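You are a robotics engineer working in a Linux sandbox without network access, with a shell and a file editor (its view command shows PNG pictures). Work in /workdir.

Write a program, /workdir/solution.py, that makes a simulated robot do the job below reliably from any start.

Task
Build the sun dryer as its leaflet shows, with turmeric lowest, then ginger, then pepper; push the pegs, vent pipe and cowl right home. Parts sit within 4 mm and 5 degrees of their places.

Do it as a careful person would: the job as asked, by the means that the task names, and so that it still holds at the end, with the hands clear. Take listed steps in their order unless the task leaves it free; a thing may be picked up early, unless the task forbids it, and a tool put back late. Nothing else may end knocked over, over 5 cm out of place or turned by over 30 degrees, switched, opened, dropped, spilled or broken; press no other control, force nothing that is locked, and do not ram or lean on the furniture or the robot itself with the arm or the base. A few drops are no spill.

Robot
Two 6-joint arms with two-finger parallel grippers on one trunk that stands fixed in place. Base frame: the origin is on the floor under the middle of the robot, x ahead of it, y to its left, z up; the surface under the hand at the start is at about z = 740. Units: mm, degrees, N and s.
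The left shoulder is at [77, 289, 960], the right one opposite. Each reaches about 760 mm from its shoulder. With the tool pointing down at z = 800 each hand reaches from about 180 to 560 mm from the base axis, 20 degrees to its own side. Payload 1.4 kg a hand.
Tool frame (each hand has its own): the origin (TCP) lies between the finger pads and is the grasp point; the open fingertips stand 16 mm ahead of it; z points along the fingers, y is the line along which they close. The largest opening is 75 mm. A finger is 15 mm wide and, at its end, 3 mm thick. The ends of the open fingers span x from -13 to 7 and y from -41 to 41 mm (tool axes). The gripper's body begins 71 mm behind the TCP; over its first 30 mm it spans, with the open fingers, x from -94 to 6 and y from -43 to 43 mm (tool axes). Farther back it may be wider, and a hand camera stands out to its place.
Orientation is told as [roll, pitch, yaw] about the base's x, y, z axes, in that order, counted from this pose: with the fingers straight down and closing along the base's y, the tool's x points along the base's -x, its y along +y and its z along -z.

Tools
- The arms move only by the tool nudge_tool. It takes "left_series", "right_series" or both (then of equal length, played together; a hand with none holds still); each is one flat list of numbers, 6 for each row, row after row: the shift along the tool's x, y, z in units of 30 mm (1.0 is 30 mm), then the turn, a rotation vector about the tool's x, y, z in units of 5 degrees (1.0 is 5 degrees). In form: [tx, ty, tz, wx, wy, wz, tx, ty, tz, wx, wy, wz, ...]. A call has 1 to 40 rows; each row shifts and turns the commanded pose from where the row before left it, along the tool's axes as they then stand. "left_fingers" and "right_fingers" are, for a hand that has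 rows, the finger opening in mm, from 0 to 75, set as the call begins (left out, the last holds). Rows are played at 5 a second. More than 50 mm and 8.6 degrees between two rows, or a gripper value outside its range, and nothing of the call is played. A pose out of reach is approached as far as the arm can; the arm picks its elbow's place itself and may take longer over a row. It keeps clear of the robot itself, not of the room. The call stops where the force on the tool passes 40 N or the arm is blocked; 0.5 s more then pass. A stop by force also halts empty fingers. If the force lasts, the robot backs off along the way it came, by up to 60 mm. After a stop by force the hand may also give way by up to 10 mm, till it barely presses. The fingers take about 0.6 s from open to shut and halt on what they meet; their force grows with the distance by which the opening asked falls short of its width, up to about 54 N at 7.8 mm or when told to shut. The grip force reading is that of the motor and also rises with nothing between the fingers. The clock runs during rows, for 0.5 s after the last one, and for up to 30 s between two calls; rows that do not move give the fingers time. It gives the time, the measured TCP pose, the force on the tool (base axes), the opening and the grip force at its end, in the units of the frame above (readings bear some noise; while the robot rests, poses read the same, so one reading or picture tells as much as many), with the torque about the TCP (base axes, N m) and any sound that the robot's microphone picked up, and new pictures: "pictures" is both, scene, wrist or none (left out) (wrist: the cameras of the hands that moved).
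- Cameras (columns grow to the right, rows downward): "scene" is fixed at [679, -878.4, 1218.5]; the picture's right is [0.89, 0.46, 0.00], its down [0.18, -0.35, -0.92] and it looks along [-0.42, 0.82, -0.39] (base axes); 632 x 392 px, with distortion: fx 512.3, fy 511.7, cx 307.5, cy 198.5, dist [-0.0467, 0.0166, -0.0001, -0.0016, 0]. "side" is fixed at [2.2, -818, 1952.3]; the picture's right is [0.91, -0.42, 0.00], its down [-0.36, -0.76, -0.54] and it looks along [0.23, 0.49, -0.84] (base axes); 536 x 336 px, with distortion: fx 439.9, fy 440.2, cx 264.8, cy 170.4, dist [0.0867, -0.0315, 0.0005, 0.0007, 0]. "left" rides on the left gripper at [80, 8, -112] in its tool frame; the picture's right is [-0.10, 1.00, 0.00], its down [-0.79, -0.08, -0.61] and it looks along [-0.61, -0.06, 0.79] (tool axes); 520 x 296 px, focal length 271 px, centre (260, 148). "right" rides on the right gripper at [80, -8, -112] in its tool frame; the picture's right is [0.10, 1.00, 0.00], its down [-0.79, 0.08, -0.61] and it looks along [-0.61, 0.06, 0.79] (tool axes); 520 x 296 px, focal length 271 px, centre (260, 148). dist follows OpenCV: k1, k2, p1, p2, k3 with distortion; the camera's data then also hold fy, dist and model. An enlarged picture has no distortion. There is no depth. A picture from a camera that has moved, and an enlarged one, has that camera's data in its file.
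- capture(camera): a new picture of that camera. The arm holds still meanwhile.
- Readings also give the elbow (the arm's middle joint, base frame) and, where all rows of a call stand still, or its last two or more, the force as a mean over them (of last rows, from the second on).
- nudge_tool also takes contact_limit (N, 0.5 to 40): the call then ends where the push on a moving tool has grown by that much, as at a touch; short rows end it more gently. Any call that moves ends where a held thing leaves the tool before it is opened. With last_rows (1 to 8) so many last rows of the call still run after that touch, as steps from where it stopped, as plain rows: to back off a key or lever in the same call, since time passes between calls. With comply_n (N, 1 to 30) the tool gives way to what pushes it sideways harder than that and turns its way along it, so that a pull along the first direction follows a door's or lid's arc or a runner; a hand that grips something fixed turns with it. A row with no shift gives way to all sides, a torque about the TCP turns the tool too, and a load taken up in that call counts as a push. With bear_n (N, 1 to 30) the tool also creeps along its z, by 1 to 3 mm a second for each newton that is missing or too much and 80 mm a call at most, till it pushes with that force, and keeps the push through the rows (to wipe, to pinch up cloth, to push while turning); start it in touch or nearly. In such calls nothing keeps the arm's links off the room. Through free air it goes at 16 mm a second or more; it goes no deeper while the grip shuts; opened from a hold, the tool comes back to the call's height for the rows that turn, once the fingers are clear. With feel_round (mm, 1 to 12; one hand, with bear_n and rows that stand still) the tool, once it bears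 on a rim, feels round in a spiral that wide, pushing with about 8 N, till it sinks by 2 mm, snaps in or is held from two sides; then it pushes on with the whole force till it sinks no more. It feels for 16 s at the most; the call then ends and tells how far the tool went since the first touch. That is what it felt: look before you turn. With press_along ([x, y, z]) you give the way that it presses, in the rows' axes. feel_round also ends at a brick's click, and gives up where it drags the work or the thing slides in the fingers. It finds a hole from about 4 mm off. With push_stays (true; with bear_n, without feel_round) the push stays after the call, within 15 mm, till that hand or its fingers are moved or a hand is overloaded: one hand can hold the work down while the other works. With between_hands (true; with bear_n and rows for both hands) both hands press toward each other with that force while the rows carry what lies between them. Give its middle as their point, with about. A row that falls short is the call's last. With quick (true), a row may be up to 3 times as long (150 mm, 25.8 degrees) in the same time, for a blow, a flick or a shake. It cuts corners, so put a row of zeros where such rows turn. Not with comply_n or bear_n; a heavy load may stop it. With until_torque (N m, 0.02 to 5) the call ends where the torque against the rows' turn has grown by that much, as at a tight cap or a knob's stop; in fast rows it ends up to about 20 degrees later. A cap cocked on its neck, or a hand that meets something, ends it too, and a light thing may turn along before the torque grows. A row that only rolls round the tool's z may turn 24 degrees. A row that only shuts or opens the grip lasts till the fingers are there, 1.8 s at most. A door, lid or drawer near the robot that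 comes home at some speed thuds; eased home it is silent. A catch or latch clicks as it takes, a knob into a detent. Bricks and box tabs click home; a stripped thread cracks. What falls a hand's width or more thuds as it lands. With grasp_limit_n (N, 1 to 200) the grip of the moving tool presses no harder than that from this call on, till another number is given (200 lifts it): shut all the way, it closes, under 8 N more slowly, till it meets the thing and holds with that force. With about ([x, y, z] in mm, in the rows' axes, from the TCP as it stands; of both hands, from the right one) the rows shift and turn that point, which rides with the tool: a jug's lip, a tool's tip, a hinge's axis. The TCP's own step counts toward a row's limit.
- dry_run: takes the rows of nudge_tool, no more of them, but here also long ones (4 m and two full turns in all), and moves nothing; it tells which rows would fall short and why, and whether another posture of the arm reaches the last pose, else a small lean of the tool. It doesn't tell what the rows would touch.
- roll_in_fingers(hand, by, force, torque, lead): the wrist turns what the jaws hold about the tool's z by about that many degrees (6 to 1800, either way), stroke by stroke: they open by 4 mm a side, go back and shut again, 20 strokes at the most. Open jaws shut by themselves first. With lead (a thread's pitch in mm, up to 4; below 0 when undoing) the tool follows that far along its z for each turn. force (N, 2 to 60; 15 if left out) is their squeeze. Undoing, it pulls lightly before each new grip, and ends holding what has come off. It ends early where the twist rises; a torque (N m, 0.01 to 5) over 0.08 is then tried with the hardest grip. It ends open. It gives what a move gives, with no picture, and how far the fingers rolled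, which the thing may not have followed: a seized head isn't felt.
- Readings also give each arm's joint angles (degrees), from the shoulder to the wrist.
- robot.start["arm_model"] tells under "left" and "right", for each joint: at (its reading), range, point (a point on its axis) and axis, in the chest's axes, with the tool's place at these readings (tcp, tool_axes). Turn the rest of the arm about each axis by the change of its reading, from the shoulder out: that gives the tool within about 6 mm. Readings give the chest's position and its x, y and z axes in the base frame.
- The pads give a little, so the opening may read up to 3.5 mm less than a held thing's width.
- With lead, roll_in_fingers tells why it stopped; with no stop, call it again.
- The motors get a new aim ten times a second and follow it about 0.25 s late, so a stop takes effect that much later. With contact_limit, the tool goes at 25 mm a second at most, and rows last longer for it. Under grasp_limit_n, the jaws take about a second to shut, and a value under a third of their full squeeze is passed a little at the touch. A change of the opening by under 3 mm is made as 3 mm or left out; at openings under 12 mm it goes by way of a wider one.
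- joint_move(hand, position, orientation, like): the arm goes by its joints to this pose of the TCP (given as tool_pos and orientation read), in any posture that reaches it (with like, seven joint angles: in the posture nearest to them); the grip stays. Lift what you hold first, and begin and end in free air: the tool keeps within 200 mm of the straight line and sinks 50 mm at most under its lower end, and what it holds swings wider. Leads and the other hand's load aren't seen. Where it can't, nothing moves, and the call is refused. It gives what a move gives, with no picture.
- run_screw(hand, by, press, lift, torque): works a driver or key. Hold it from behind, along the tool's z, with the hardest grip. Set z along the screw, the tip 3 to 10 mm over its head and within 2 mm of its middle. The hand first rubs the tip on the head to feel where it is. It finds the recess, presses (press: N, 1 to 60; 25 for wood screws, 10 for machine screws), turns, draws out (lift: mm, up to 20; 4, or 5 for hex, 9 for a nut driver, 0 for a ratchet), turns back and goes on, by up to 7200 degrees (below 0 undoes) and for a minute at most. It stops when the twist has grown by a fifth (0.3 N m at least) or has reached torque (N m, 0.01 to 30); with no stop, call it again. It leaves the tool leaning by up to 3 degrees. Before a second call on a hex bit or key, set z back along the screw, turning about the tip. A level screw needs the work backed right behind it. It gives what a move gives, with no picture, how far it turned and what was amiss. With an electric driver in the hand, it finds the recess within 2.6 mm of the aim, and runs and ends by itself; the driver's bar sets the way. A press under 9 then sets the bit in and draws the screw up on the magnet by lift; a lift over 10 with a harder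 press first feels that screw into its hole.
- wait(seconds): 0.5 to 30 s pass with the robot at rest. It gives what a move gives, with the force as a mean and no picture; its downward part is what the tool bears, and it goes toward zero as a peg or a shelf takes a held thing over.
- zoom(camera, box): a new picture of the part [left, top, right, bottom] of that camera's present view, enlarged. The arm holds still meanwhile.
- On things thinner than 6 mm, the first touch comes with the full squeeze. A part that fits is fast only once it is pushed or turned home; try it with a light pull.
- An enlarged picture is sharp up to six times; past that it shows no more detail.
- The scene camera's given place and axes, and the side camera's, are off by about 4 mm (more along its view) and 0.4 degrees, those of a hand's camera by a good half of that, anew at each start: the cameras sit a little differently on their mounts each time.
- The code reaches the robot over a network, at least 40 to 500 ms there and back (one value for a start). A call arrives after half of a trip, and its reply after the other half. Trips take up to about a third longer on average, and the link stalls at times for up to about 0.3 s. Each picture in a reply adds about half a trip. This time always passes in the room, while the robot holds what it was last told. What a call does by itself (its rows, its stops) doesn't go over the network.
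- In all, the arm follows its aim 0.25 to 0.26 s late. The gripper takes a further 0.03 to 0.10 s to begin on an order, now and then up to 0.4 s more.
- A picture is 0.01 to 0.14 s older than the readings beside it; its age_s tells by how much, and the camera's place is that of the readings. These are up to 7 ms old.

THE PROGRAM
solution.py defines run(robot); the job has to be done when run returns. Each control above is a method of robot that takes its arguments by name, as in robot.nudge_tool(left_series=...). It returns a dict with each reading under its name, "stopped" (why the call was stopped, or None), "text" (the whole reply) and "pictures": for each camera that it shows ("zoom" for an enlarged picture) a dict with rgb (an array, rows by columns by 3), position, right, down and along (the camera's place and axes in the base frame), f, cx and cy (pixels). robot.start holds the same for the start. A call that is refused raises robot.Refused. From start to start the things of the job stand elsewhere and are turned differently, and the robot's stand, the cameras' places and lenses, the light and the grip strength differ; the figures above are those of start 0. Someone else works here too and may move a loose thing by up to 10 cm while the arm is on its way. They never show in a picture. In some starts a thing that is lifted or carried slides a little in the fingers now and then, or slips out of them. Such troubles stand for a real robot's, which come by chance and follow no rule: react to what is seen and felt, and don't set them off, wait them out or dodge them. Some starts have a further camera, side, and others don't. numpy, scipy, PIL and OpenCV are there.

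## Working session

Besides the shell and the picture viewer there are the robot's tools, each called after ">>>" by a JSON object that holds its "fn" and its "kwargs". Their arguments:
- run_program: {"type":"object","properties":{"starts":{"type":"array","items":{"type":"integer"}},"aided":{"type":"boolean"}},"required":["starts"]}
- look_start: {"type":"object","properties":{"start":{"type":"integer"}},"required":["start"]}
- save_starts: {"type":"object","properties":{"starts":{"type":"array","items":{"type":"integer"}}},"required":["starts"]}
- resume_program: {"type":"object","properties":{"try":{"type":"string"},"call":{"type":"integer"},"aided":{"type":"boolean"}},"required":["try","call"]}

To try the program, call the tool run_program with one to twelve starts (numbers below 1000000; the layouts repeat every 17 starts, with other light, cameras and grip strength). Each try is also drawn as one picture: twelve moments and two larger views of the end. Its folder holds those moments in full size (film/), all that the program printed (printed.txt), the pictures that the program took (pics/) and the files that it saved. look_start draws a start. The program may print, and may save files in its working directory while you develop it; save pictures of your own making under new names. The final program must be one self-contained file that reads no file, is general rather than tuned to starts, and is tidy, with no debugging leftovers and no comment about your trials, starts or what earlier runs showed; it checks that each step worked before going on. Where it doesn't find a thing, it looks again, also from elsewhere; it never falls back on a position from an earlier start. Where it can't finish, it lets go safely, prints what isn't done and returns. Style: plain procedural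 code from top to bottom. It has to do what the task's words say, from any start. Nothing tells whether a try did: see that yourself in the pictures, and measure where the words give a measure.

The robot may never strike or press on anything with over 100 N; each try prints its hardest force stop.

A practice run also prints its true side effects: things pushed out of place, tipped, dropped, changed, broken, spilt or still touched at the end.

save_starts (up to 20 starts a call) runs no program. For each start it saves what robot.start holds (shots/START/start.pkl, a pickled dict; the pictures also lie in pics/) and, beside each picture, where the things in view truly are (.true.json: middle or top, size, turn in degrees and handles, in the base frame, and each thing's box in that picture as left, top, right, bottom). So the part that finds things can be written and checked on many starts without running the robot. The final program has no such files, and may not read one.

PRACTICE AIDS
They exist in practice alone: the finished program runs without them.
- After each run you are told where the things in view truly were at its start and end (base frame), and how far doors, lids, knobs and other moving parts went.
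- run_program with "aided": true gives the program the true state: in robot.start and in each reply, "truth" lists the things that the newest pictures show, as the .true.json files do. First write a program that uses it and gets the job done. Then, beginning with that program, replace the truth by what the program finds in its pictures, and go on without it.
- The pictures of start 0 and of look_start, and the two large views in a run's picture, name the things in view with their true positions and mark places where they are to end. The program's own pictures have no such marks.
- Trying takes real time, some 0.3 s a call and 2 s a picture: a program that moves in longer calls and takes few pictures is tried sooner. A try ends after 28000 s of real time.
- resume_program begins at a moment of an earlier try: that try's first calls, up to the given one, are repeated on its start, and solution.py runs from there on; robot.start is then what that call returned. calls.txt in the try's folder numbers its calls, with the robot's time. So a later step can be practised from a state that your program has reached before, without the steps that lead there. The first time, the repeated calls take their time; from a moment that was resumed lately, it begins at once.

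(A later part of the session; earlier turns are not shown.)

```bash
cd /workdir; cat src/10_frames* src/20_models* src/30_filter*
```

```text
"""Builds the sun dryer: sides, back panel, three trays, front pane, roof, pegs, vent pipe and cowl.

Every part has a solid model whose edges are fitted to the pictures. One Kalman filter holds the poses of the
parts together with the errors of the arms and cameras, so each look also calibrates the robot. For each step the
program searches for a grasp that is reachable and clear both where the part lies and where it goes, carries it
there, looks again, puts it in by feel and checks the result.

Units are mm and degrees. Poses are 4 x 4 matrices; small errors are twists (shift in mm, turn in radians).
"""
import itertools

import cv2
import numpy as np
from scipy.sparse.csgraph import dijkstra
from scipy.spatial import ConvexHull
from scipy.spatial.transform import Rotation

cv2.setNumThreads(1)

HANDS = ('left', 'right')
OTHER = {'left': 'right', 'right': 'left'}
SIDE = {'left': 1.0, 'right': -1.0}
TABLE = 740.0
RNG = np.random.default_rng(0)
W = {}  # all that is known about the robot and the bench


# ---------------------------------------------------------------- frames

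def shift(x=0.0, y=0.0, z=0.0):
    T = np.zeros(np.broadcast(x, y, z).shape + (4, 4)) + np.eye(4)
    T[..., 0, 3], T[..., 1, 3], T[..., 2, 3] = x, y, z
    return T


def turn(axis, degrees):
    i, j = {'x': (1, 2), 'y': (2, 0), 'z': (0, 1)}[axis]
    a = np.radians(degrees)
    T = np.zeros(np.shape(a) + (4, 4)) + np.eye(4)
    T[..., i, i] = T[..., j, j] = np.cos(a)
    T[..., j, i] = np.sin(a)
    T[..., i, j] = -np.sin(a)
    return T


def inv(T):
    out = np.zeros(T.shape) + np.eye(4)
    out[..., :3, :3] = np.swapaxes(T[..., :3, :3], -1, -2)
    out[..., :3, 3:] = -out[..., :3, :3] @ T[..., :3, 3:]
    return out


def apply(T, points):
    """Points (N, 3) carried by one pose or by a stack of poses."""
    return np.atleast_2d(points) @ np.swapaxes(T[..., :3, :3], -1, -2) + T[..., None, :3, 3]


def from_twist(x):
    x = np.asarray(x, float)
    T = shift(x[..., 0], x[..., 1], x[..., 2])
    T[..., :3, :3] = Rotation.from_rotvec(x[..., 3:]).as_matrix()
    return T


def to_twist(T):
    return np.concatenate([T[..., :3, 3], Rotation.from_matrix(T[..., :3, :3]).as_rotvec()], -1)


def adjoint(T):
    A = np.zeros((6, 6))
    A[:3, :3] = A[3:, 3:] = T[:3, :3]
    A[:3, 3:] = np.cross(T[:3, 3], T[:3, :3].T).T
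    return A


def spread(mm, degrees):
    """Covariance of a twist from its standard deviations."""
    return np.diag(np.r_[np.broadcast_to(mm, 3), np.radians(np.broadcast_to(degrees, 3))] ** 2)


def apart(A, B):
    """Distance and angle between two poses."""
    x = to_twist(inv(A) @ B)
    return np.linalg.norm(x[..., :3], axis=-1), np.degrees(np.linalg.norm(x[..., 3:], axis=-1))


def heading(T):
    return np.degrees(np.arctan2(T[..., 1, 0], T[..., 0, 0]))


def between(A, B, count):
    """Poses on the straight way from A (left out) to B."""
    return A @ from_twist(np.linspace(0, 1, count + 1)[1:, None] * to_twist(inv(A) @ B))


DOWN = turn('y', 180)  # the tool with its fingers straight down


# ---------------------------------------------------------------- arms

JOINT_MIN = np.array([-100.0, -70.0, 24.0, -88.0, 8.0, -118.0])
JOINT_MAX = np.array([125.0, 110.0, 170.0, 88.0, 172.0, 118.0])
UPPER_ARM, FOREARM, ELBOW_RISE, WRIST = 264.0, 245.0, 60.0, 74.0
TOOL_REACH, TOOL_OFFSET, SHOULDER = 166.3, 44.0, 20.0
LINK_MASSES = ((1, 1.5, (0, 0, 140)), (2, 1.0, (120, 0, 55)), (3, 0.45, (60, 0, 30)))
HAND_MASSES = ((4, 0.4, (-44, 0, -150)), (5, 0.7, (-40, 0, -85)))


def nominal_mount(hand):
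    return shift(60, 300 * SIDE[hand], 960)


def link_frames(hand, q, mount):
    """Frames of the turret, upper arm, forearm, two wrist links and the tool."""
    s = SIDE[hand]
    turret = mount @ turn('z', -s * q[..., 0])
    upper = turret @ shift(SHOULDER) @ turn('y', q[..., 1])
    fore = upper @ shift(z=UPPER_ARM) @ turn('y', q[..., 2] - 90)
    pitch = fore @ shift(FOREARM, 0, ELBOW_RISE) @ turn('y', q[..., 3])
    swing = pitch @ shift(WRIST) @ turn('z', s * (q[..., 4] - 90))
    tool = swing @ turn('x', -s * q[..., 5]) @ shift(TOOL_REACH, 0, -TOOL_OFFSET) @ turn('y', 90)
    return turret, upper, fore, pitch, swing, tool


def solve_joints(hand, T, mount):
    """Joint angles for tool poses; nan where a pose is out of reach."""
    s = SIDE[hand]
    T = inv(mount) @ T
    wrist = T[..., :3, 3] - TOOL_OFFSET * T[..., :3, 0] - TOOL_REACH * T[..., :3, 2]
    azimuth = np.degrees(np.arctan2(wrist[..., 1], wrist[..., 0]))
    R = turn('z', -azimuth) @ T
    swing = np.degrees(np.arcsin(np.clip(R[..., 1, 2], -1, 1)))
    pitch = np.degrees(np.arctan2(-R[..., 2, 2], R[..., 0, 2]))
    rest = turn('z', -swing) @ turn('y', -pitch) @ R
    roll = np.degrees(np.arctan2(rest[..., 2, 1], rest[..., 1, 1]))
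    out = np.hypot(wrist[..., 0], wrist[..., 1]) - SHOULDER - WRIST * np.cos(np.radians(pitch))
    up = wrist[..., 2] + WRIST * np.sin(np.radians(pitch))
    fore = np.hypot(FOREARM, ELBOW_RISE)
    cosine = (out ** 2 + up ** 2 - UPPER_ARM ** 2 - fore ** 2) / (2 * UPPER_ARM * fore)
    bend = np.where(np.abs(cosine) <= 1, np.arccos(np.clip(cosine, -1, 1)), np.nan)
    lean = np.degrees(np.arctan2(out, up) - np.arctan2(fore * np.sin(bend), UPPER_ARM + fore * np.cos(bend)))
    elbow = np.degrees(bend + np.arctan2(ELBOW_RISE, FOREARM))
    return np.stack([-s * azimuth, lean, elbow, (pitch - lean - elbow + 270) % 360 - 180, 90 + s * swing, -s * roll], -1)


def joint_axes(hand, frames):
    """A point on each joint's axis, and the axis."""
    s = SIDE[hand]
    turret, upper, fore, pitch, swing, tool = frames
    points = np.array([T[:3, 3] for T in (turret, upper, fore, pitch, swing, swing)])
    return points, np.array([-s * turret[:3, 2], upper[:3, 1], fore[:3, 1], pitch[:3, 1], s * swing[:3, 2], -s * tool[:3, 2]])


def gravity_torques(hand, q, load):
    """Torque of the weights about each joint (N m); load is the held mass and its place in the tool."""
    frames = link_frames(hand, q, np.eye(4))
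    points, axes = joint_axes(hand, frames)
    masses = [(k, kg, apply(frames[k], at)[0]) for k, kg, at in LINK_MASSES]
    masses += [(k, kg, apply(frames[5], at)[0]) for k, kg, at in HAND_MASSES + ((5, *load),)]
    torques = np.zeros(6)
    for k, kg, at in masses:
        arm = at - points
        torques[:k + 1] += ((arm[:, 0] * axes[:, 1] - arm[:, 1] * axes[:, 0]) * kg * 9.81e-3)[:k + 1]
    return torques
# ---------------------------------------------------------------- solid models

COLOURS = {'table': (175, 175, 165), 'slate': (75, 74, 80), 'pine': (215, 172, 115), 'teak': (170, 105, 60),
           'black': (42, 42, 44), 'peg': (95, 48, 42), 'metal': (175, 175, 175), 'hole': (35, 28, 24),
           'spice': (105, 100, 90), 'robot': (50, 48, 46), 'paper': (205, 195, 180)}
MATERIALS = list(COLOURS)
MIRRORING = [MATERIALS.index('metal'), MATERIALS.index('table')]  # edges between these are faint and go either way
LOG_COLOURS = np.log(np.array(list(COLOURS.values()), float) + 20)


def box(x0, x1, y0, y1, z0, z1):
    return np.array([(x, y, z) for x in (x0, x1) for y in (y0, y1) for z in (z0, z1)], float)


def prism(outline, low, high, axis):
    return np.array([np.insert(np.array(p, float), axis, w) for w in (low, high) for p in outline])


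def lathe(*profile):
    angles = np.arange(32) * np.pi / 16
    return np.array([(r * np.cos(a), r * np.sin(a), z) for r, z in profile for a in angles])


def mirrored(solids, axis):
    flip = np.where(np.arange(3) == axis, -1.0, 1.0)
    return solids + [(material, corners * flip) for material, corners in solids]


def make_model(solids, boxes=(), kg=0.0, turns=1):
    """solids are convex (material, corners); boxes (limits, then the radius of upright edges) serve collision checks.

    turns is the model's symmetry about z: 1, 2, or 0 for a round thing."""
    planes, owner, edges, corners = [], [], [], []
    for index, (_, points) in enumerate(solids):
        hull = ConvexHull(points)
        face = (np.abs(hull.equations[:, None] - hull.equations).max(2) < 1e-5).argmax(1)
        for triangle, own, neighbours in zip(hull.simplices + len(corners), face, face[hull.neighbors]):
            edges += [np.delete(triangle, k) for k in range(3) if own < neighbours[k]]
        planes += list(hull.equations[np.unique(face)])
        owner += [index] * len(np.unique(face))
        corners += list(points)
    corners = np.array(corners)
    middle = (corners.min(0) + corners.max(0)) / 2
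    boxes = np.array([(*limits, 0)[:7] for limits in boxes], float)
    return dict(solids=solids, planes=np.array(planes), owner=np.array(owner), edges=np.array(edges), corners=corners,
                first=np.searchsorted(owner, np.arange(len(solids))), middle=middle, kg=kg, turns=turns,
                materials=np.array([MATERIALS.index(material) for material, _ in solids]),
                radius=np.linalg.norm(corners - middle, axis=1).max(), boxes=boxes)


def base_model():
    end = ('pine', prism([(70.6, 20), (79, 20), (79, 40), (73, 40), (70.6, 36)], 72, 88.5, 0))
    slot = [('pine', prism([(88.5, 20), (98, 20), (98, 40), (90.9, 40), (88.5, 36)], -79, 79, 1)),
            ('pine', prism([(62, 20), (71.5, 20), (71.5, 36), (69.1, 40), (62, 40)], -48, 48, 1))] + mirrored([end], 1)
    return make_model([('slate', box(-119.5, 119.5, -84.5, 84.5, 0, 19.6))] + mirrored(slot, 0),
                      [(-120, 120, -85, 85, 0, 20), (62, 98, -79, 79, 20, 40), (-98, -62, -79, 79, 20, 40)], 2.0, 2)


def side_model():
    """The board lies about x = 0, with its runners toward +x."""
    solids = [('teak', box(-8, 1, -70, 70, 0, 125)), ('teak', box(1, 8, -54.2, 54.2, 0, 125)),
              ('teak', np.vstack([box(-8, 8, -18, 18, 125, 155.5), box(-5, 5, -15, 15, 159, 160)])),
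              ('hole', box(-8.05, 8.05, -4, 4, 140, 148))] + mirrored([('teak', box(1, 8, 61.8, 70, 0, 125))], 1)
    for z in RUNNERS:
        solids.append(('pine', prism([(-52, z - 5), (52, z - 5), (52, z - 3), (46, z), (-46, z), (-52, z - 3)], 8, 18, 0)))
    return make_model(solids, [(-8, 8, -70, 70, 0, 125), (-8, 8, -18, 18, 125, 160)]
                      + [(8, 18, -52, 52, z - 5, z) for z in RUNNERS], 0.21)


def panel_model(glazed):
    edge = [(75, 0), (78, 4), (78, 120), (75, 124)]
    if glazed:
        solids = mirrored([('pine', prism(edge + [(66, 124), (66, 0)], -3, 3, 1))], 0)
        solids += [('pine', box(-66, 66, -3, 3, 0, 12)), ('pine', box(-66, 66, -3, 3, 112, 124))]
    else:
        solids = [('black', prism(edge + [(-x, z) for x, z in edge], -3, 3, 1))]
    return make_model(solids, [(-78, 78, -3, 3, 0, 124)], 0.08, 2)


def tray_model():
    end = ('pine', prism([(62.5, -49), (67.5, -49), (70.5, -42), (70.5, 42), (67.5, 49), (62.5, 49)], 0, 18, 2))
    solids = mirrored([end], 0) + mirrored([('pine', box(-62.5, 62.5, 42.4, 49, 0, 18))], 1)
    boxes = [(-70.5, 70.5, -49, 49, 0, 6), (-70.5, 70.5, -49, -42.4, 0, 18), (-70.5, 70.5, 42.4, 49, 0, 18),
             (-70.5, -62.5, -49, 49, 0, 18), (62.5, 70.5, -49, 49, 0, 18)]
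    return make_model(solids + [('spice', box(-62.5, 62.5, -42.4, 42.4, 0, 3))], boxes, 0.06, 2)


def roof_model():
    end = [('teak', box(88.8, 115, -62, 62, 0, 12)), ('teak', box(62, 71.2, -62, 62, 0, 12))]
    end += mirrored([('teak', box(71.2, 88.8, 18.8, 62, 0, 12))], 1)
    solids = mirrored(end, 0) + mirrored([('teak', box(-115, 115, 62, 80, 0, 12))], 1)
    solids += [('teak', box(-22, 22, -62, 62, 0, 12)), ('metal', lathe((19, 12), (19, 28))),
               ('hole', lathe((14, 27), (14, 28.05)))]
    return make_model(solids, [(-115, 115, -80, 80, 0, 12), (-19, 19, -19, 19, 12, 28, 19)], 0.28, 2)


def peg_model():
    """The axis is x, with the tip toward +x and the underside of the head at x = 0."""
    shaft = np.vstack([box(-0.2, 22.1, -3.35, 3.35, -3.35, 3.35), box(29.1, 29.2, -1.8, 1.8, -1.8, 1.8)])
    return make_model([('peg', box(-17.8, -0.2, -6.8, 6.8, -6.8, 6.8)), ('peg', shaft)],
                      [(-18, 0, -7, 7, -7, 7), (0, 29, -3.5, 3.5, -3.5, 3.5)], 0.005)


def pipe_model():
    """The axis is z, with the narrow end at z = 0."""
    solids = [('black', lathe((14.6, 13.9), (14.6, 53.2), (13.9, 54))), ('black', lathe((10.4, 0), (12, 3.6), (12, 13.9))),
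              ('hole', lathe((8.9, -0.05), (8.9, 1))), ('hole', lathe((11.5, 53), (11.5, 54.05)))]
    return make_model(solids, [(-14.6, 14.6, -14.6, 14.6, 0, 54, 14.6)], 0.02, 0)


def cowl_model():
    solids = [('metal', lathe((24, 13), (24, 21), (1.6, 29.1))), ('metal', lathe((18.4, 0), (18.4, 10.2))),
              ('hole', lathe((15, 10), (15, 13)))]
    return make_model(solids, [(-24, 24, -24, 24, 13, 23, 24), (-18.5, 18.5, -18.5, 18.5, 0, 29, 18.5)], 0.03, 0)


def holder_model():
    solids = [('pine', box(-110, 110, -70, 70, 0, 12))]
    for x, gap in ((-85, 9), (-25, 9), (35, 4), (85, 4)):
        solids += [('pine', box(x + gap, x + gap + 8, -60, 60, 12, 32)), ('pine', box(x - gap - 8, x - gap, -60, 60, 12, 32))]
    return make_model(solids, [(-110, 110, -70, 70, 0, 32)])


def leaflet_model():
    """x runs up the sheet and z out of its face. Of the print, only the dryer's view from above is drawn."""
    solids = [('paper', box(4, 301, -210, 210, -3, 0)), ('teak', box(16, 85, -169, -73, 0, 0.05))]
    solids += [('paper', box(24, 76, y - 16, y, 0, 0.1)) for y in (-96, -130)]
    return make_model(solids, [(0, 304, -212, 212, -120, 0)])


def hand_model(gap):
    g = gap / 2
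    blade = np.array([(x, g + y, z) for z, front, thick in ((16, -5, 3), (-37, -45, 20), (-59, -45, 27))
                      for x in (front, 7) for y in (0, thick)], float)
    heel = prism([(-45, -37), (-93, -54), (-93, -59), (-45, -59)], g, g + 27, 1)
    return make_model(mirrored([('robot', blade), ('robot', heel)], 1) + [('robot', box(-96, 8, -50 - g / 2, 50 + g / 2, -90, -59))])


RUNNERS = (30, 62, 94)
SHELF = shift(160, 0, 859)  # the front edge of the robot's own shelf, on which its arms stand
MODELS = {'base': base_model(), 'side': side_model(), 'back': panel_model(False), 'pane': panel_model(True),
          'tray': tray_model(), 'roof': roof_model(), 'peg': peg_model(), 'pipe': pipe_model(), 'cowl': cowl_model(),
          'holder': holder_model(), 'leaflet': leaflet_model(),
          'shelf': make_model([('robot', box(-245, 0, -433, 433, -65, 0))], [(-245, 1.5, -435, 435, -66, 1)])}
TRAYS = ('turmeric', 'ginger', 'pepper')
KIND = {'base': 'base', 'holder': 'holder', 'leaflet': 'leaflet', 'side 1': 'side', 'side 2': 'side', 'back': 'back',
        'pane': 'pane', 'turmeric': 'tray', 'ginger': 'tray', 'pepper': 'tray', 'roof': 'roof', 'peg 1': 'peg',
        'peg 2': 'peg', 'pipe': 'pipe', 'cowl': 'cowl', 'rack': 'rack', 'shelf': 'shelf'}
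IN_HOLDER = {'side 1': shift(-85, 0, 12), 'side 2': shift(-25, 0, 12) @ turn('z', 180),
             'back': shift(35, 0, 12) @ turn('z', 90), 'pane': shift(85, 0, 12) @ turn('z', 90)}
MODELS['rack'] = make_model(MODELS['holder']['solids'] + [
    (material, apply(T, corners)) for name, T in IN_HOLDER.items() for material, corners in MODELS[KIND[name]]['solids']])
# How each thing can rest on the bench, the usual way first.
REST_POSES = {kind: [np.eye(4)] for kind in MODELS}
REST_POSES.update(peg=[shift(-5.5, 0, 7)], leaflet=[turn('y', -62)],
                  pipe=[shift(27, 0, 14.6) @ turn('y', -90), np.eye(4), shift(z=54) @ turn('y', 180)])


def model_of(name):
    return MODELS[KIND[name]]


def lookalikes(name, T):
    """A pose and, for things whose ends or faces are hard to tell apart from afar, the same turned round."""
    turned = {'pipe': shift(z=54) @ turn('x', 180), 'peg': shift(11) @ turn('z', 180), 'side': turn('z', 180)}
    return [T, T @ turned[KIND[name]]] if KIND[name] in turned else [T]
# ---------------------------------------------------------------- the filter

# An arm's errors: six joint offsets, the give of joints 2 to 6 (degrees per N m), and two backlash widths.
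ARM_MEAN = np.array([0, 0, 0, 0, 0, 0, 0.04, 0.02, 0.31, 0.47, 0.47, 0.13, 0.12])
ARM_SPREAD = np.array([0.5, 0.5, 0.5, 3.5, 2.0, 2.0, 0.02, 0.04, 0.08, 0.15, 0.2, 0.03, 0.03])
TOOL_SLACK = spread(0.3, 0.05)


def allocate(count):
    start = len(W['x'])
    W['x'] = np.r_[W['x'], np.zeros(count)]
    W['P'] = np.pad(W['P'], (0, count))
    return slice(start, start + count)


def put(name, parent, pose, cov):
    """Starts the estimate of a frame afresh: its pose in its parent and the covariance in its own axes."""
    at = W['nodes'][name]['at'] if name in W['nodes'] else allocate(6)
    W['nodes'][name] = dict(parent=parent, pose=from_twist(to_twist(pose)), at=at)
    W['x'][at] = W['P'][at] = W['P'][:, at] = 0
    W['P'][at, at] = cov


def loosen(name, cov):
    at = W['nodes'][name]['at']
    W['P'][at, at] += cov


def level_spread(name, pose, mm, degrees):
    """Covariance, in its own axes, of a thing that may have slid and turned on a level surface."""
    A = adjoint(pose)
    A[:3, 3:] = 0
    cov = A.T @ spread((mm, mm, 0.15), (0.08, 0.08, degrees)) @ A
    return without_spin(name, cov)


def without_spin(name, cov):
    if model_of(name)['turns'] == 0:
        cov = cov.copy()
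        cov[5] = cov[:, 5] = 0
        cov[5, 5] = 1e-8
    return cov


def start_filter(start):
    W.update(x=np.zeros(0), P=np.zeros((0, 0)), nodes={}, arms={}, state={}, cameras={}, held=dict.fromkeys(HANDS),
             things=['shelf'], unseen=[], seated={}, pushed=set(), handy=set(), done=set(), snaps=0, setbacks=0, upset=False)
    for hand in HANDS:
        W['arms'][hand] = allocate(len(ARM_MEAN))
        W['x'][W['arms'][hand]] = ARM_MEAN
        put('mount ' + hand, None, nominal_mount(hand) @ turn('y', -0.6), np.eye(6))
        put(hand, 'arm', np.eye(4), TOOL_SLACK)
    put('shelf', None, SHELF, spread((7, 4, 1), (0.1, 0.1, 0.3)))
    take_readings(start)
    W.update(aim={hand: W['state'][hand]['read'] for hand in HANDS}, trail=dict.fromkeys(HANDS, np.zeros(6)))
    for camera in HANDS + ('scene',):
        picture = start['pictures'][camera]
        pose = shift(*picture['position'])
        pose[:3, :3] = Rotation.from_matrix(np.transpose([picture['right'], picture['down'], picture['along']])).as_matrix()
        if camera in HANDS:
            put('eye ' + camera, camera, inv(W['state'][camera]['read']) @ pose, np.eye(6))
        else:
            put('eye ' + camera, None, pose, np.eye(6))
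        W['cameras'][camera] = dict(f=picture['f'], cx=picture['cx'], cy=picture['cy'], size=picture['rgb'].shape[1::-1])
    forget_calibration()


def forget_calibration():
    """Keeps the estimates of the robot's errors but gives them their full uncertainty."""
    blocks = [(W['arms'][hand], np.diag(ARM_SPREAD ** 2)) for hand in HANDS]
    blocks += [(W['nodes']['mount ' + hand]['at'], spread((15, 5, 5), (0.3, 0.45, 0.05))) for hand in HANDS]
    blocks += [(W['nodes']['eye ' + camera]['at'], spread((1.5, 1.5, 2.5), 0.2) if camera in HANDS else spread((4, 4, 7), 0.4))
               for camera in W['cameras']]
    for at, cov in blocks:
        W['P'][at] = W['P'][:, at] = 0
        W['P'][at, at] = cov


def take_readings(reply):
    for hand in HANDS:
        if hand + '_tool_pos' not in reply:
            continue
        roll, pitch, yaw = reply[hand + '_orientation']
        read = shift(*reply[hand + '_tool_pos']) @ turn('z', yaw) @ turn('y', pitch) @ turn('x', roll) @ DOWN
        coarse = np.delete(reply[hand + '_joint angles'], 2)
        q = solve_joints(hand, read, nominal_mount(hand))
        if not np.abs(q - coarse).max() < 1:
            q = coarse
        old = W['state'].get(hand, dict(q=q, play=0.0))
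        set_state(hand, dict(read=read, q=q, play=turret_play(old, q), gap=reply[hand + '_finger_gap'],
                             force=np.array(reply[hand + '_ft_force'])))


def turret_play(state, q):
    """Where the first joint stands in its backlash, from -1 to 1, after a move to q."""
    return np.clip(state['play'] - (q[0] - state['q'][0]) / ARM_MEAN[11], -1, 1)


def set_state(hand, state):
    if hand in W['state'] and np.abs(state['q'] - W['state'][hand]['q']).max() > 3:
        put(hand, 'arm', np.eye(4), TOOL_SLACK)
    elif hand in W['state'] and np.abs(state['q'] - W['state'][hand]['q']).max() > 0.2:
        loosen(hand, TOOL_SLACK / 4)
    W['state'][hand] = state


def error_terms(hand, q, play):
    """The matrix that turns an arm's error figures into the errors of its six joints."""
    name = W['held'][hand]
    load = (model_of(name)['kg'], apply(W['nodes'][name]['pose'], model_of(name)['middle'])[0]) if name else (0.0, (0, 0, 0))
    torques = gravity_torques(hand, q, load)
    return np.column_stack([np.eye(6), np.diag(torques)[:, 1:], np.eye(6)[0] * play, np.tanh(torques / 0.05)])


def true_joints(hand):
    state = W['state'][hand]
    return state['q'] + error_terms(hand, state['q'], state['play']) @ W['x'][W['arms'][hand]]


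def locate(name):
    """A frame's pose, and how its twist in the world depends on the filter's state."""
    node = W['nodes'][name]
    if node['parent'] is None:
        T, J = np.eye(4), np.zeros((6, len(W['x'])))
    elif node['parent'] == 'arm':
        state = W['state'][name]
        if 'terms' not in state or state['load'] != W['held'][name]:
            state.update(terms=error_terms(name, state['q'], state['play']), load=W['held'][name])
        mount, J = locate('mount ' + name)
        frames = link_frames(name, state['q'] + state['terms'] @ W['x'][W['arms'][name]], mount)
        points, axes = joint_axes(name, frames)
        J[:, W['arms'][name]] = np.radians(np.hstack([np.cross(points, axes), axes]).T) @ state['terms']
        T = frames[5]
    else:
        T, J = locate(node['parent'])
    T = T @ node['pose'] @ from_twist(W['x'][node['at']])
    J[:, node['at']] += adjoint(T)
    return T, J


def pose(name):
    return locate(name)[0]


def relative(name, frame):
    """Pose of one frame in another, and its derivative in the former's axes."""
    (A, JA), (B, JB) = locate(name), locate(frame)
    return inv(B) @ A, adjoint(inv(A)) @ (JA - JB)


def doubt(name, frame):
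    """Largest standard deviation (mm) of the corners of a thing, as seen from another frame."""
    G = relative(name, frame)[1]
    corners = model_of(name)['corners']
    corners = box(*np.column_stack([corners.min(0), corners.max(0)]).ravel())
    moves = np.array([adjoint(shift(*-corner))[:3] @ G for corner in corners])
    return np.sqrt(np.linalg.eigvalsh(moves @ W['P'] @ np.swapaxes(moves, 1, 2)).max())


def fuse(name, frame, seen, info, pull, floor):
    """Takes in that a thing was seen at a pose in a frame; info and pull are the fit's normal equations there."""
    soften = np.linalg.inv(np.eye(6) + info @ floor)
    info, pull = soften @ info, soften @ pull
    before = W['x'].copy()
    for _ in range(3):
        expected, G = relative(name, frame)
        gain = W['P'] @ G.T @ np.linalg.inv(np.eye(6) + info @ G @ W['P'] @ G.T)
        W['x'] = before + gain @ (info @ (to_twist(inv(expected) @ seen) + G @ (W['x'] - before)) + pull)
    P = W['P'] - gain @ info @ G @ W['P']
    W['P'] = (P + P.T) / 2
```

```bash
cd /workdir; cat src/40_vision* src/45_looking*
```

```text
# ---------------------------------------------------------------- fitting models to pictures

LIGHT_AND_HUE = np.array([[0.33, 0.34, 0.33], [1.0, 0.0, -1.0]], np.float32).T
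HAND_MODELS = {}


def make_picture(camera, data):
    """A picture without distortion, with the state of the arms when it was taken."""
    rgb = np.ascontiguousarray(data['rgb'])
    if 'dist' in data:
        K = np.array([[data['f'], 0, data['cx'] - 0.5], [0, data['fy'], data['cy'] - 0.5], [0, 0, 1]])
        square = K.copy()
        square[1, 1] = data['f']
        rgb = cv2.undistort(rgb, K, np.asarray(data['dist'], float), None, square)
    return dict(camera=camera, eye='eye ' + camera, rgb=rgb, f=data['f'], cx=data['cx'], cy=data['cy'],
                size=rgb.shape[1::-1], state=dict(W['state']))


def layer(picture, key):
    """Filtered versions of a picture; only those of the last one used are kept."""
    if W.get('layers', {}).get('of') is not picture:
        smooth = cv2.GaussianBlur(picture['rgb'].astype(np.float32), (0, 0), 0.6)
        W['layers'] = {'of': picture, 'smooth': smooth, 'log': np.log(smooth + 20)}
    layers = W['layers']
    if key not in layers:
        blurred = cv2.GaussianBlur(layers['log'] @ LIGHT_AND_HUE, (0, 0), key)
        slopes = np.dstack([cv2.Sobel(blurred, -1, 1, 0), cv2.Sobel(blurred, -1, 0, 1)]) * (key + 0.4) * 0.31
        layers[key] = slopes
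    return layers[key]


def sample(image, uv, method=cv2.INTER_LINEAR, border=cv2.BORDER_CONSTANT):
    uv = uv.astype(np.float32)
    return cv2.remap(image, uv[..., 0], uv[..., 1], method, borderMode=border)


def project(lens, points):
    return points[..., :2] / np.maximum(points[..., 2:], 1) * lens['f'] + (lens['cx'] - 0.5, lens['cy'] - 0.5)


def rays_through(lens, uv):
    return np.column_stack([(uv - (lens['cx'] - 0.5, lens['cy'] - 0.5)) / lens['f'], np.ones(len(uv))])


def within(lens, uv, margin):
    return (uv > margin).all(-1) & (uv < np.subtract(lens['size'], margin + 1)).all(-1)


def cast(solids, rays, shrink=0.0, faces=True):
    """Depth, material and normal where rays from the origin meet a list of (model, pose)."""
    depth, material, normal = np.full(len(rays), np.inf), np.zeros(len(rays), int), np.zeros((len(rays), 3))
    unit = rays / np.linalg.norm(rays, axis=1)[:, None]
    for model, T in solids:
        middle = apply(T, model['middle'])[0]
        near = np.flatnonzero(middle @ middle - np.maximum(unit @ middle, 0) ** 2 < model['radius'] ** 2)
        if not len(near):
            continue
        normals = model['planes'][:, :3] @ T[:3, :3].T
        heights = (normals @ T[:3, 3] - model['planes'][:, 3] - shrink).astype(np.float32)
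        slopes = rays[near].astype(np.float32) @ normals.T.astype(np.float32) + np.float32(1e-12)
        cuts = heights / slopes
        entries = np.where(slopes < 0, cuts, -np.inf)
        entry = np.maximum.reduceat(entries, model['first'], 1)
        entry[(entry > np.minimum.reduceat(np.where(slopes > 0, cuts, np.inf), model['first'], 1)) | (entry <= 0)] = np.inf
        solid, hit = entry.argmin(1), entry.min(1)
        first = hit < depth[near]
        depth[near[first]] = hit[first]
        if faces:
            material[near[first]] = model['materials'][solid[first]]
            normal[near[first]] = normals[np.where(model['owner'] == solid[first, None], entries[first], -np.inf).argmax(1)]
    return depth, material, normal


def stage(camera, leave_out=()):
    """All that may hide something from a camera, in the camera's frame."""
    to_camera = inv(pose('eye ' + camera))
    solids = [(model_of(name), to_camera @ pose(name)) for name in W['things'] if name not in leave_out]
    balls = []
    for hand in HANDS:
        gap = round(W['state'][hand]['gap'])
        if gap not in HAND_MODELS:
            HAND_MODELS[gap] = hand_model(gap)
        solids.append((HAND_MODELS[gap], to_camera @ pose(hand)))
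        if hand != camera:
            centres, radii = arm_balls(hand, true_joints(hand))
            balls.append(np.column_stack([apply(to_camera, centres), radii]))
    return dict(solids=solids, balls=np.vstack(balls), up=to_camera[:3, 2], to_camera=to_camera)


def behind_balls(points, balls):
    distance = np.linalg.norm(points, axis=1)
    along = np.clip(points @ balls[:, :3].T / distance[:, None], 0, distance[:, None])
    return ((balls[:, :3] ** 2).sum(1) - 2 * along * (points @ balls[:, :3].T) / distance[:, None] + along ** 2
            < balls[:, 3] ** 2).any(1)


def in_sight(points, solids, balls):
    depth = cast(solids, points / points[:, 2:], 0.04, False)[0]
    return (depth > points[:, 2] - 0.02) & ~behind_balls(points, balls)


def subset(samples, keep):
    return {key: values[keep] for key, values in samples.items()}


def edge_samples(lens, model, T, scene, count=450):
    """Points along those edges of a model that should show, with the step in colour expected across them."""
    corners = apply(T, model['corners'])
    edges = model['edges'][(corners[model['edges'], 2] > 15).all(1)]
    a, b = project(lens, corners[edges[:, 0]]), project(lens, corners[edges[:, 1]])
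    length = np.linalg.norm(b - a, axis=1)
    pitch = np.clip(np.minimum(length, 500).sum() / count / 3, 2.5, 9)
    number = np.where(length > 1, np.clip(np.round(length / pitch), 1, 150), 0).astype(int)
    edge = np.repeat(np.arange(len(edges)), number)
    part = ((np.arange(len(edge)) - np.repeat(np.cumsum(number) - number, number) + 0.5) / number[edge])[:, None]
    points = model['corners'][edges[edge, 0]] * (1 - part) + model['corners'][edges[edge, 1]] * part
    direction = (b - a)[edge] / length[edge, None]
    samples = dict(point=points, uv=project(lens, apply(T, points)), normal=direction[:, ::-1] * (-1, 1),
                   weight=np.minimum(length[edge] / number[edge] / min(pitch, 4), 1))
    samples = subset(samples, within(lens, samples['uv'], 3))
    solids = scene['solids'] + [(model, T)]
    samples = subset(samples, in_sight(apply(T, samples['point']), solids, scene['balls']))
    sides = []
    for offset in (-0.8, 0.8):
        rays = rays_through(lens, samples['uv'] + offset * samples['normal'])
        depth, material, normal = cast(solids, rays)
        normal[np.isinf(depth)] = scene['up']
        light = 0.55 + 0.45 * np.maximum(normal @ scene['up'], -0.2)
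        sides.append((rays * np.minimum(depth, 1e4)[:, None], material, normal, LOG_COLOURS[material] + np.log(light)[:, None]))
    (point0, material0, normal0, colour0), (point1, material1, normal1, colour1) = sides
    samples['shiny'] = np.isin(material0, MIRRORING) & np.isin(material1, MIRRORING)
    samples['step'] = np.where(samples['shiny'][:, None], 0.3, colour1 - colour0)
    gap = np.abs(((point1 - point0) * normal0).sum(1))
    samples['worth'] = samples['weight'] * np.clip(np.linalg.norm(samples['step'], axis=1), 0.1, 0.6) / 0.6
    return subset(samples, (material0 != material1) | ((normal0 * normal1).sum(1) < 0.9) | (gap > 4))


def sample_slopes(lens, samples, T):
    """How far each sample moves across its edge (px) for a twist of the model."""
    points, normal = apply(T, samples['point']), samples['normal']
    g = lens['f'] / points[:, 2:] * np.column_stack([normal, -(normal * points[:, :2]).sum(1) / points[:, 2]]) @ T[:3, :3]
    return np.hstack([g, np.cross(samples['point'], g)])


def nearby_edges(picture, samples, reach):
    """For each sample, the offsets of the picture's edges across it and how well each suits the expected step."""
    offsets = np.arange(-reach - 1, reach + 1.01, 0.5)
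    across = samples['uv'][:, None] + offsets[:, None] * samples['normal'][:, None]
    along = (samples['normal'][:, ::-1] * (1, -1))[:, None]
    colours = sum(sample(layer(picture, 'smooth'), across + k * along, cv2.INTER_CUBIC, cv2.BORDER_REPLICATE)
                  for k in (-1.3, 0, 1.3)) / 3
    steps = colours[:, 2:] - colours[:, :-2]
    size = np.linalg.norm(steps, axis=2)
    before, here, after = size[:, :-2], size[:, 1:-1], size[:, 2:]
    place = offsets[2:-2] + 0.25 * (before - after) / np.minimum(before - 2 * here + after, -1e-6)
    steps = (steps / (colours[:, 1:-1] + 20))[:, 1:-1]
    strength, expected = np.linalg.norm(steps, axis=2), np.linalg.norm(samples['step'], axis=1)[:, None]
    likeness = (steps * samples['step'][:, None]).sum(2) / (strength * expected + 1e-6)
    sure = np.clip(expected / 0.5, 0, 1) * ~samples['shiny'][:, None]
    suits = strength ** 2 / (strength ** 2 + (0.03 + 0.06 * sure) ** 2) * (1 - 0.85 * sure * (1 - np.clip(0.3 + likeness, 0, 1)))
    suits *= (here > before) & (here >= after)
    best = np.argsort(-suits, 1)[:, :4]
    return np.take_along_axis(place, best, 1), np.take_along_axis(suits, best, 1)


def agreement(picture, samples, poses, blur):
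    """How well the picture's slopes, blurred, agree with the samples, for each of many poses."""
    slopes = sample(layer(picture, blur), project(picture, apply(poses, samples['point'])))
    expected = samples['step'] @ LIGHT_AND_HUE
    expected /= np.linalg.norm(expected, axis=1)[:, None] + 0.1
    expected = np.hstack([expected * samples['normal'][:, :1], expected * samples['normal'][:, 1:]]).astype(np.float32)
    steps = np.einsum('hnc,nc->hn', slopes, expected) / 0.3
    return np.tanh(np.where(samples['shiny'], 4 * np.abs(steps), steps)) @ samples['worth'] / samples['worth'].sum()


def search_poses(picture, samples, T, cov):
    """A few poses within the covariance that suit the picture, found from coarse to fine."""
    samples = subset(samples, RNG.permutation(len(samples['uv']))[:200])
    J = sample_slopes(picture, samples, T)
    metric, info = J.T @ J / len(J), np.linalg.inv(cov)
    width = np.sqrt(np.trace(metric @ cov))
    tries = RNG.standard_normal((int(np.clip(60 * width, 300, 1500)), 6)) @ np.linalg.cholesky(cov).T
    tries[0] = 0
    for blur in [b for b in (8, 8, 5, 5, 3, 3, 2, 2, 1.2, 1.2) if b < max(0.6 * width, 1.3)]:
        score = agreement(picture, samples, T @ from_twist(tries), blur) - 0.004 * ((tries @ info) * tries).sum(1)
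        tries, best = tries[np.argsort(-score)[:200]], []
        while len(tries) and len(best) < 15:
            best.append(tries[0])
            tries = tries[(((tries - best[-1]) @ metric) * (tries - best[-1])).sum(1) > blur ** 2 / 2]
        best = np.array(best)
        steps = RNG.standard_normal((300, 6)) @ np.linalg.cholesky(np.linalg.inv(info + 4 * metric / blur ** 2)).T
        tries = np.vstack([best, best[(len(best) * RNG.random(300) ** 2).astype(int)] + steps])
    return T @ from_twist(best[:2])


def refine(picture, samples, T, expected, cov, widths):
    """Moves a pose until its edges lie on the picture's. Gives the pose, the share that matches and the normal equations."""
    samples = dict(samples, uv=project(picture, apply(T, samples['point'])))
    place, suits = nearby_edges(picture, samples, int(2 * widths[0] + 1))
    J, prior, x = sample_slopes(picture, samples, T), np.linalg.inv(cov), np.zeros(6)
    home = prior @ to_twist(inv(T) @ expected)
    for width in widths:
        share = suits * np.exp(-0.5 * ((place - (J @ x)[:, None]) / width) ** 2)
        total = share.sum(1)
        weight = samples['weight'] * total / (total + 0.15) / max(width, 1.0) ** 2
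        info, pull = (J.T * weight) @ J, J.T @ (weight * (share * place).sum(1) / (total + 1e-12))
        x = np.linalg.solve(info + prior, pull + home)
    match = np.minimum(share.max(1) / 0.5, 1) @ samples['worth'] / samples['worth'].sum()
    return dict(pose=T @ from_twist(x), match=match, info=info, pull=pull - info @ x, worth=samples['worth'].sum())


def fit_model(picture, model, T, cov, scene, least=12):
    """The best fit of a model near a pose in the camera, or None where too little of it shows."""
    samples = edge_samples(picture, model, T, scene)
    if samples['worth'].sum() < least:
        return None
    J = sample_slopes(picture, samples, T)
    width = np.sqrt(np.trace(J.T @ J @ cov) / len(J))
    starts = [T] + (list(search_poses(picture, samples, T, cov)) if width > 1.5 else [])
    fits = [refine(picture, samples, start, T, cov, (1.6, 1.4, 1.2, 1.0, 0.9, 0.8)) for start in starts]
    fit = max(fits, key=lambda f: f['match'])
    if np.abs(J @ to_twist(inv(T) @ fit['pose'])).max() > 2.5:
        samples = edge_samples(picture, model, fit['pose'], scene)
        if samples['worth'].sum() < least:
            return None
    return dict(refine(picture, samples, fit['pose'], T, cov, (1.0, 0.8, 0.7, 0.7, 0.7)), width=width)


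def fit_thing(picture, name, least=12):
    T, G = relative(name, picture['eye'])
    cov = G @ W['P'] @ G.T + without_spin(name, spread(0.25, 0.05))
    return fit_model(picture, model_of(name), T, cov, stage(picture['camera'], [name]), least)


def accept(picture, name, fit):
    """Hands a fit to the filter, allowing for the errors of the model itself."""
    T = fit['pose']
    sight = T[:3, :3].T @ T[:3, 3]
    floor = spread(0.15, 0.07)
    floor[:3, :3] += np.outer(sight, sight) * (0.15 / model_of(name)['radius']) ** 2
    fuse(name, picture['eye'], T, fit['info'], fit['pull'], floor)
# ---------------------------------------------------------------- looking

GOOD_MATCH = 0.62
FINEST = 5.0  # pixels per mm; larger pictures show details that the models lack


def outline(name):
    corners = model_of(name)['corners']
    return apply(pose(name), box(*np.column_stack([corners.min(0), corners.max(0)]).ravel()))


def snapshot(camera, points=None):
    """A new picture; with points in the world, enlarged to the part that shows them. None if they are out of view."""
    lens = W['cameras'][camera]
    size = np.array(lens['size'], float)
    if points is not None:
        points = apply(inv(pose('eye ' + camera)), points)
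        uv = project(lens, points)
        low, high = np.clip(uv.min(0) - 6, 0, size), np.clip(uv.max(0) + 6, 0, size)
        if (high - low).min() < 10:
            return None
        part = size * max(((high - low) / size).max(), 1 / 6, lens['f'] / max(points[:, 2].min(), 1) / FINEST)
        if part[0] < 0.85 * size[0]:
            corner = np.clip((low + high - part) / 2, 0, size - part)
            reply = control('zoom', camera=camera, box=np.round(np.r_[corner, corner + part]).astype(int).tolist())
            return make_picture(camera, reply['pictures']['zoom'])
    return make_picture(camera, control('capture', camera=camera)['pictures'][camera])


def study(picture, names):
    """Fits things to a picture, the best known first. Gives the match of each that should show."""
    matches = {}
    note_picture(picture, names)  # DEV
    for name in sorted(names, key=lambda name: doubt(name, picture['eye'])) if picture else ():
        fit = fit_thing(picture, name)
        if fit:
            matches[name] = fit['match']
            note_fit(picture, name, fit)  # DEV
            if fit['match'] > GOOD_MATCH:
                accept(picture, name, fit)
    return matches


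def study_together(pictures, name, spreads):
    """Fits one thing to several pictures. It tries each picture first, and each added covariance, till all fit well."""
    before, results = (W['x'], W['P']), []
    for (k, cov), first in itertools.product(enumerate(spreads), range(len(pictures))):
        W['x'], W['P'] = before[0].copy(), before[1].copy()
        loosen(name, cov)
        matches = [m for picture in pictures[first:] + pictures[:first] for m in study(picture, [name]).values()]
        results.append((np.sum(matches) - 0.06 * k, matches, W['x'], W['P']))
        if min(matches, default=1) > 0.75:
            break
    _, matches, W['x'], W['P'] = max(results, key=lambda result: result[0], default=(0, [], *before))
    return matches


def share_seen(camera, points, leave_out):
    scene = stage(camera, leave_out)
    points = apply(scene['to_camera'], points)
    shown = (points[:, 2] > 20) & within(W['cameras'][camera], project(W['cameras'][camera], points), 5)
    return in_sight(points[shown], scene['solids'], scene['balls']).sum() / len(points)


def find_view(hand, points, leave_out, distances):
    """Joint angles from which a hand's camera sees many of the points, or None."""
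    eye, count, state = W['nodes']['eye ' + hand]['pose'], 600, W['state'][hand]
    T = (turn('z', RNG.uniform(0, 360, count)) @ turn('y', RNG.uniform(0, 70, count))
         @ turn('z', RNG.uniform(0, 360, count)) @ DOWN @ eye)
    distance = RNG.uniform(*distances, count)
    T[:, :3, 3] = points.mean(0) - distance[:, None] * (T[:, :3, :3] @ (0, -0.26, 0.97))
    q = joints_for(hand, T @ inv(eye))
    usable = (joint_room(hand, q) > 4) & (clearance(hand, q, gripper_balls(state['gap']), obstacles(hand)) > 28)
    effort = distance / 1500 + np.linalg.norm((q - true_joints(hand)) * JOINT_WEIGHTS, axis=1) / 1500
    errors, scores = true_joints(hand) - state['q'], {}
    for k in np.flatnonzero(usable)[:25]:
        W['state'][hand] = dict(q=q[k] - errors, play=0.0, gap=state['gap'])
        scores[k] = share_seen(hand, points, leave_out) - effort[k]
    W['state'][hand] = state
    return q[max(scores, key=scores.get)] if scores else None
```

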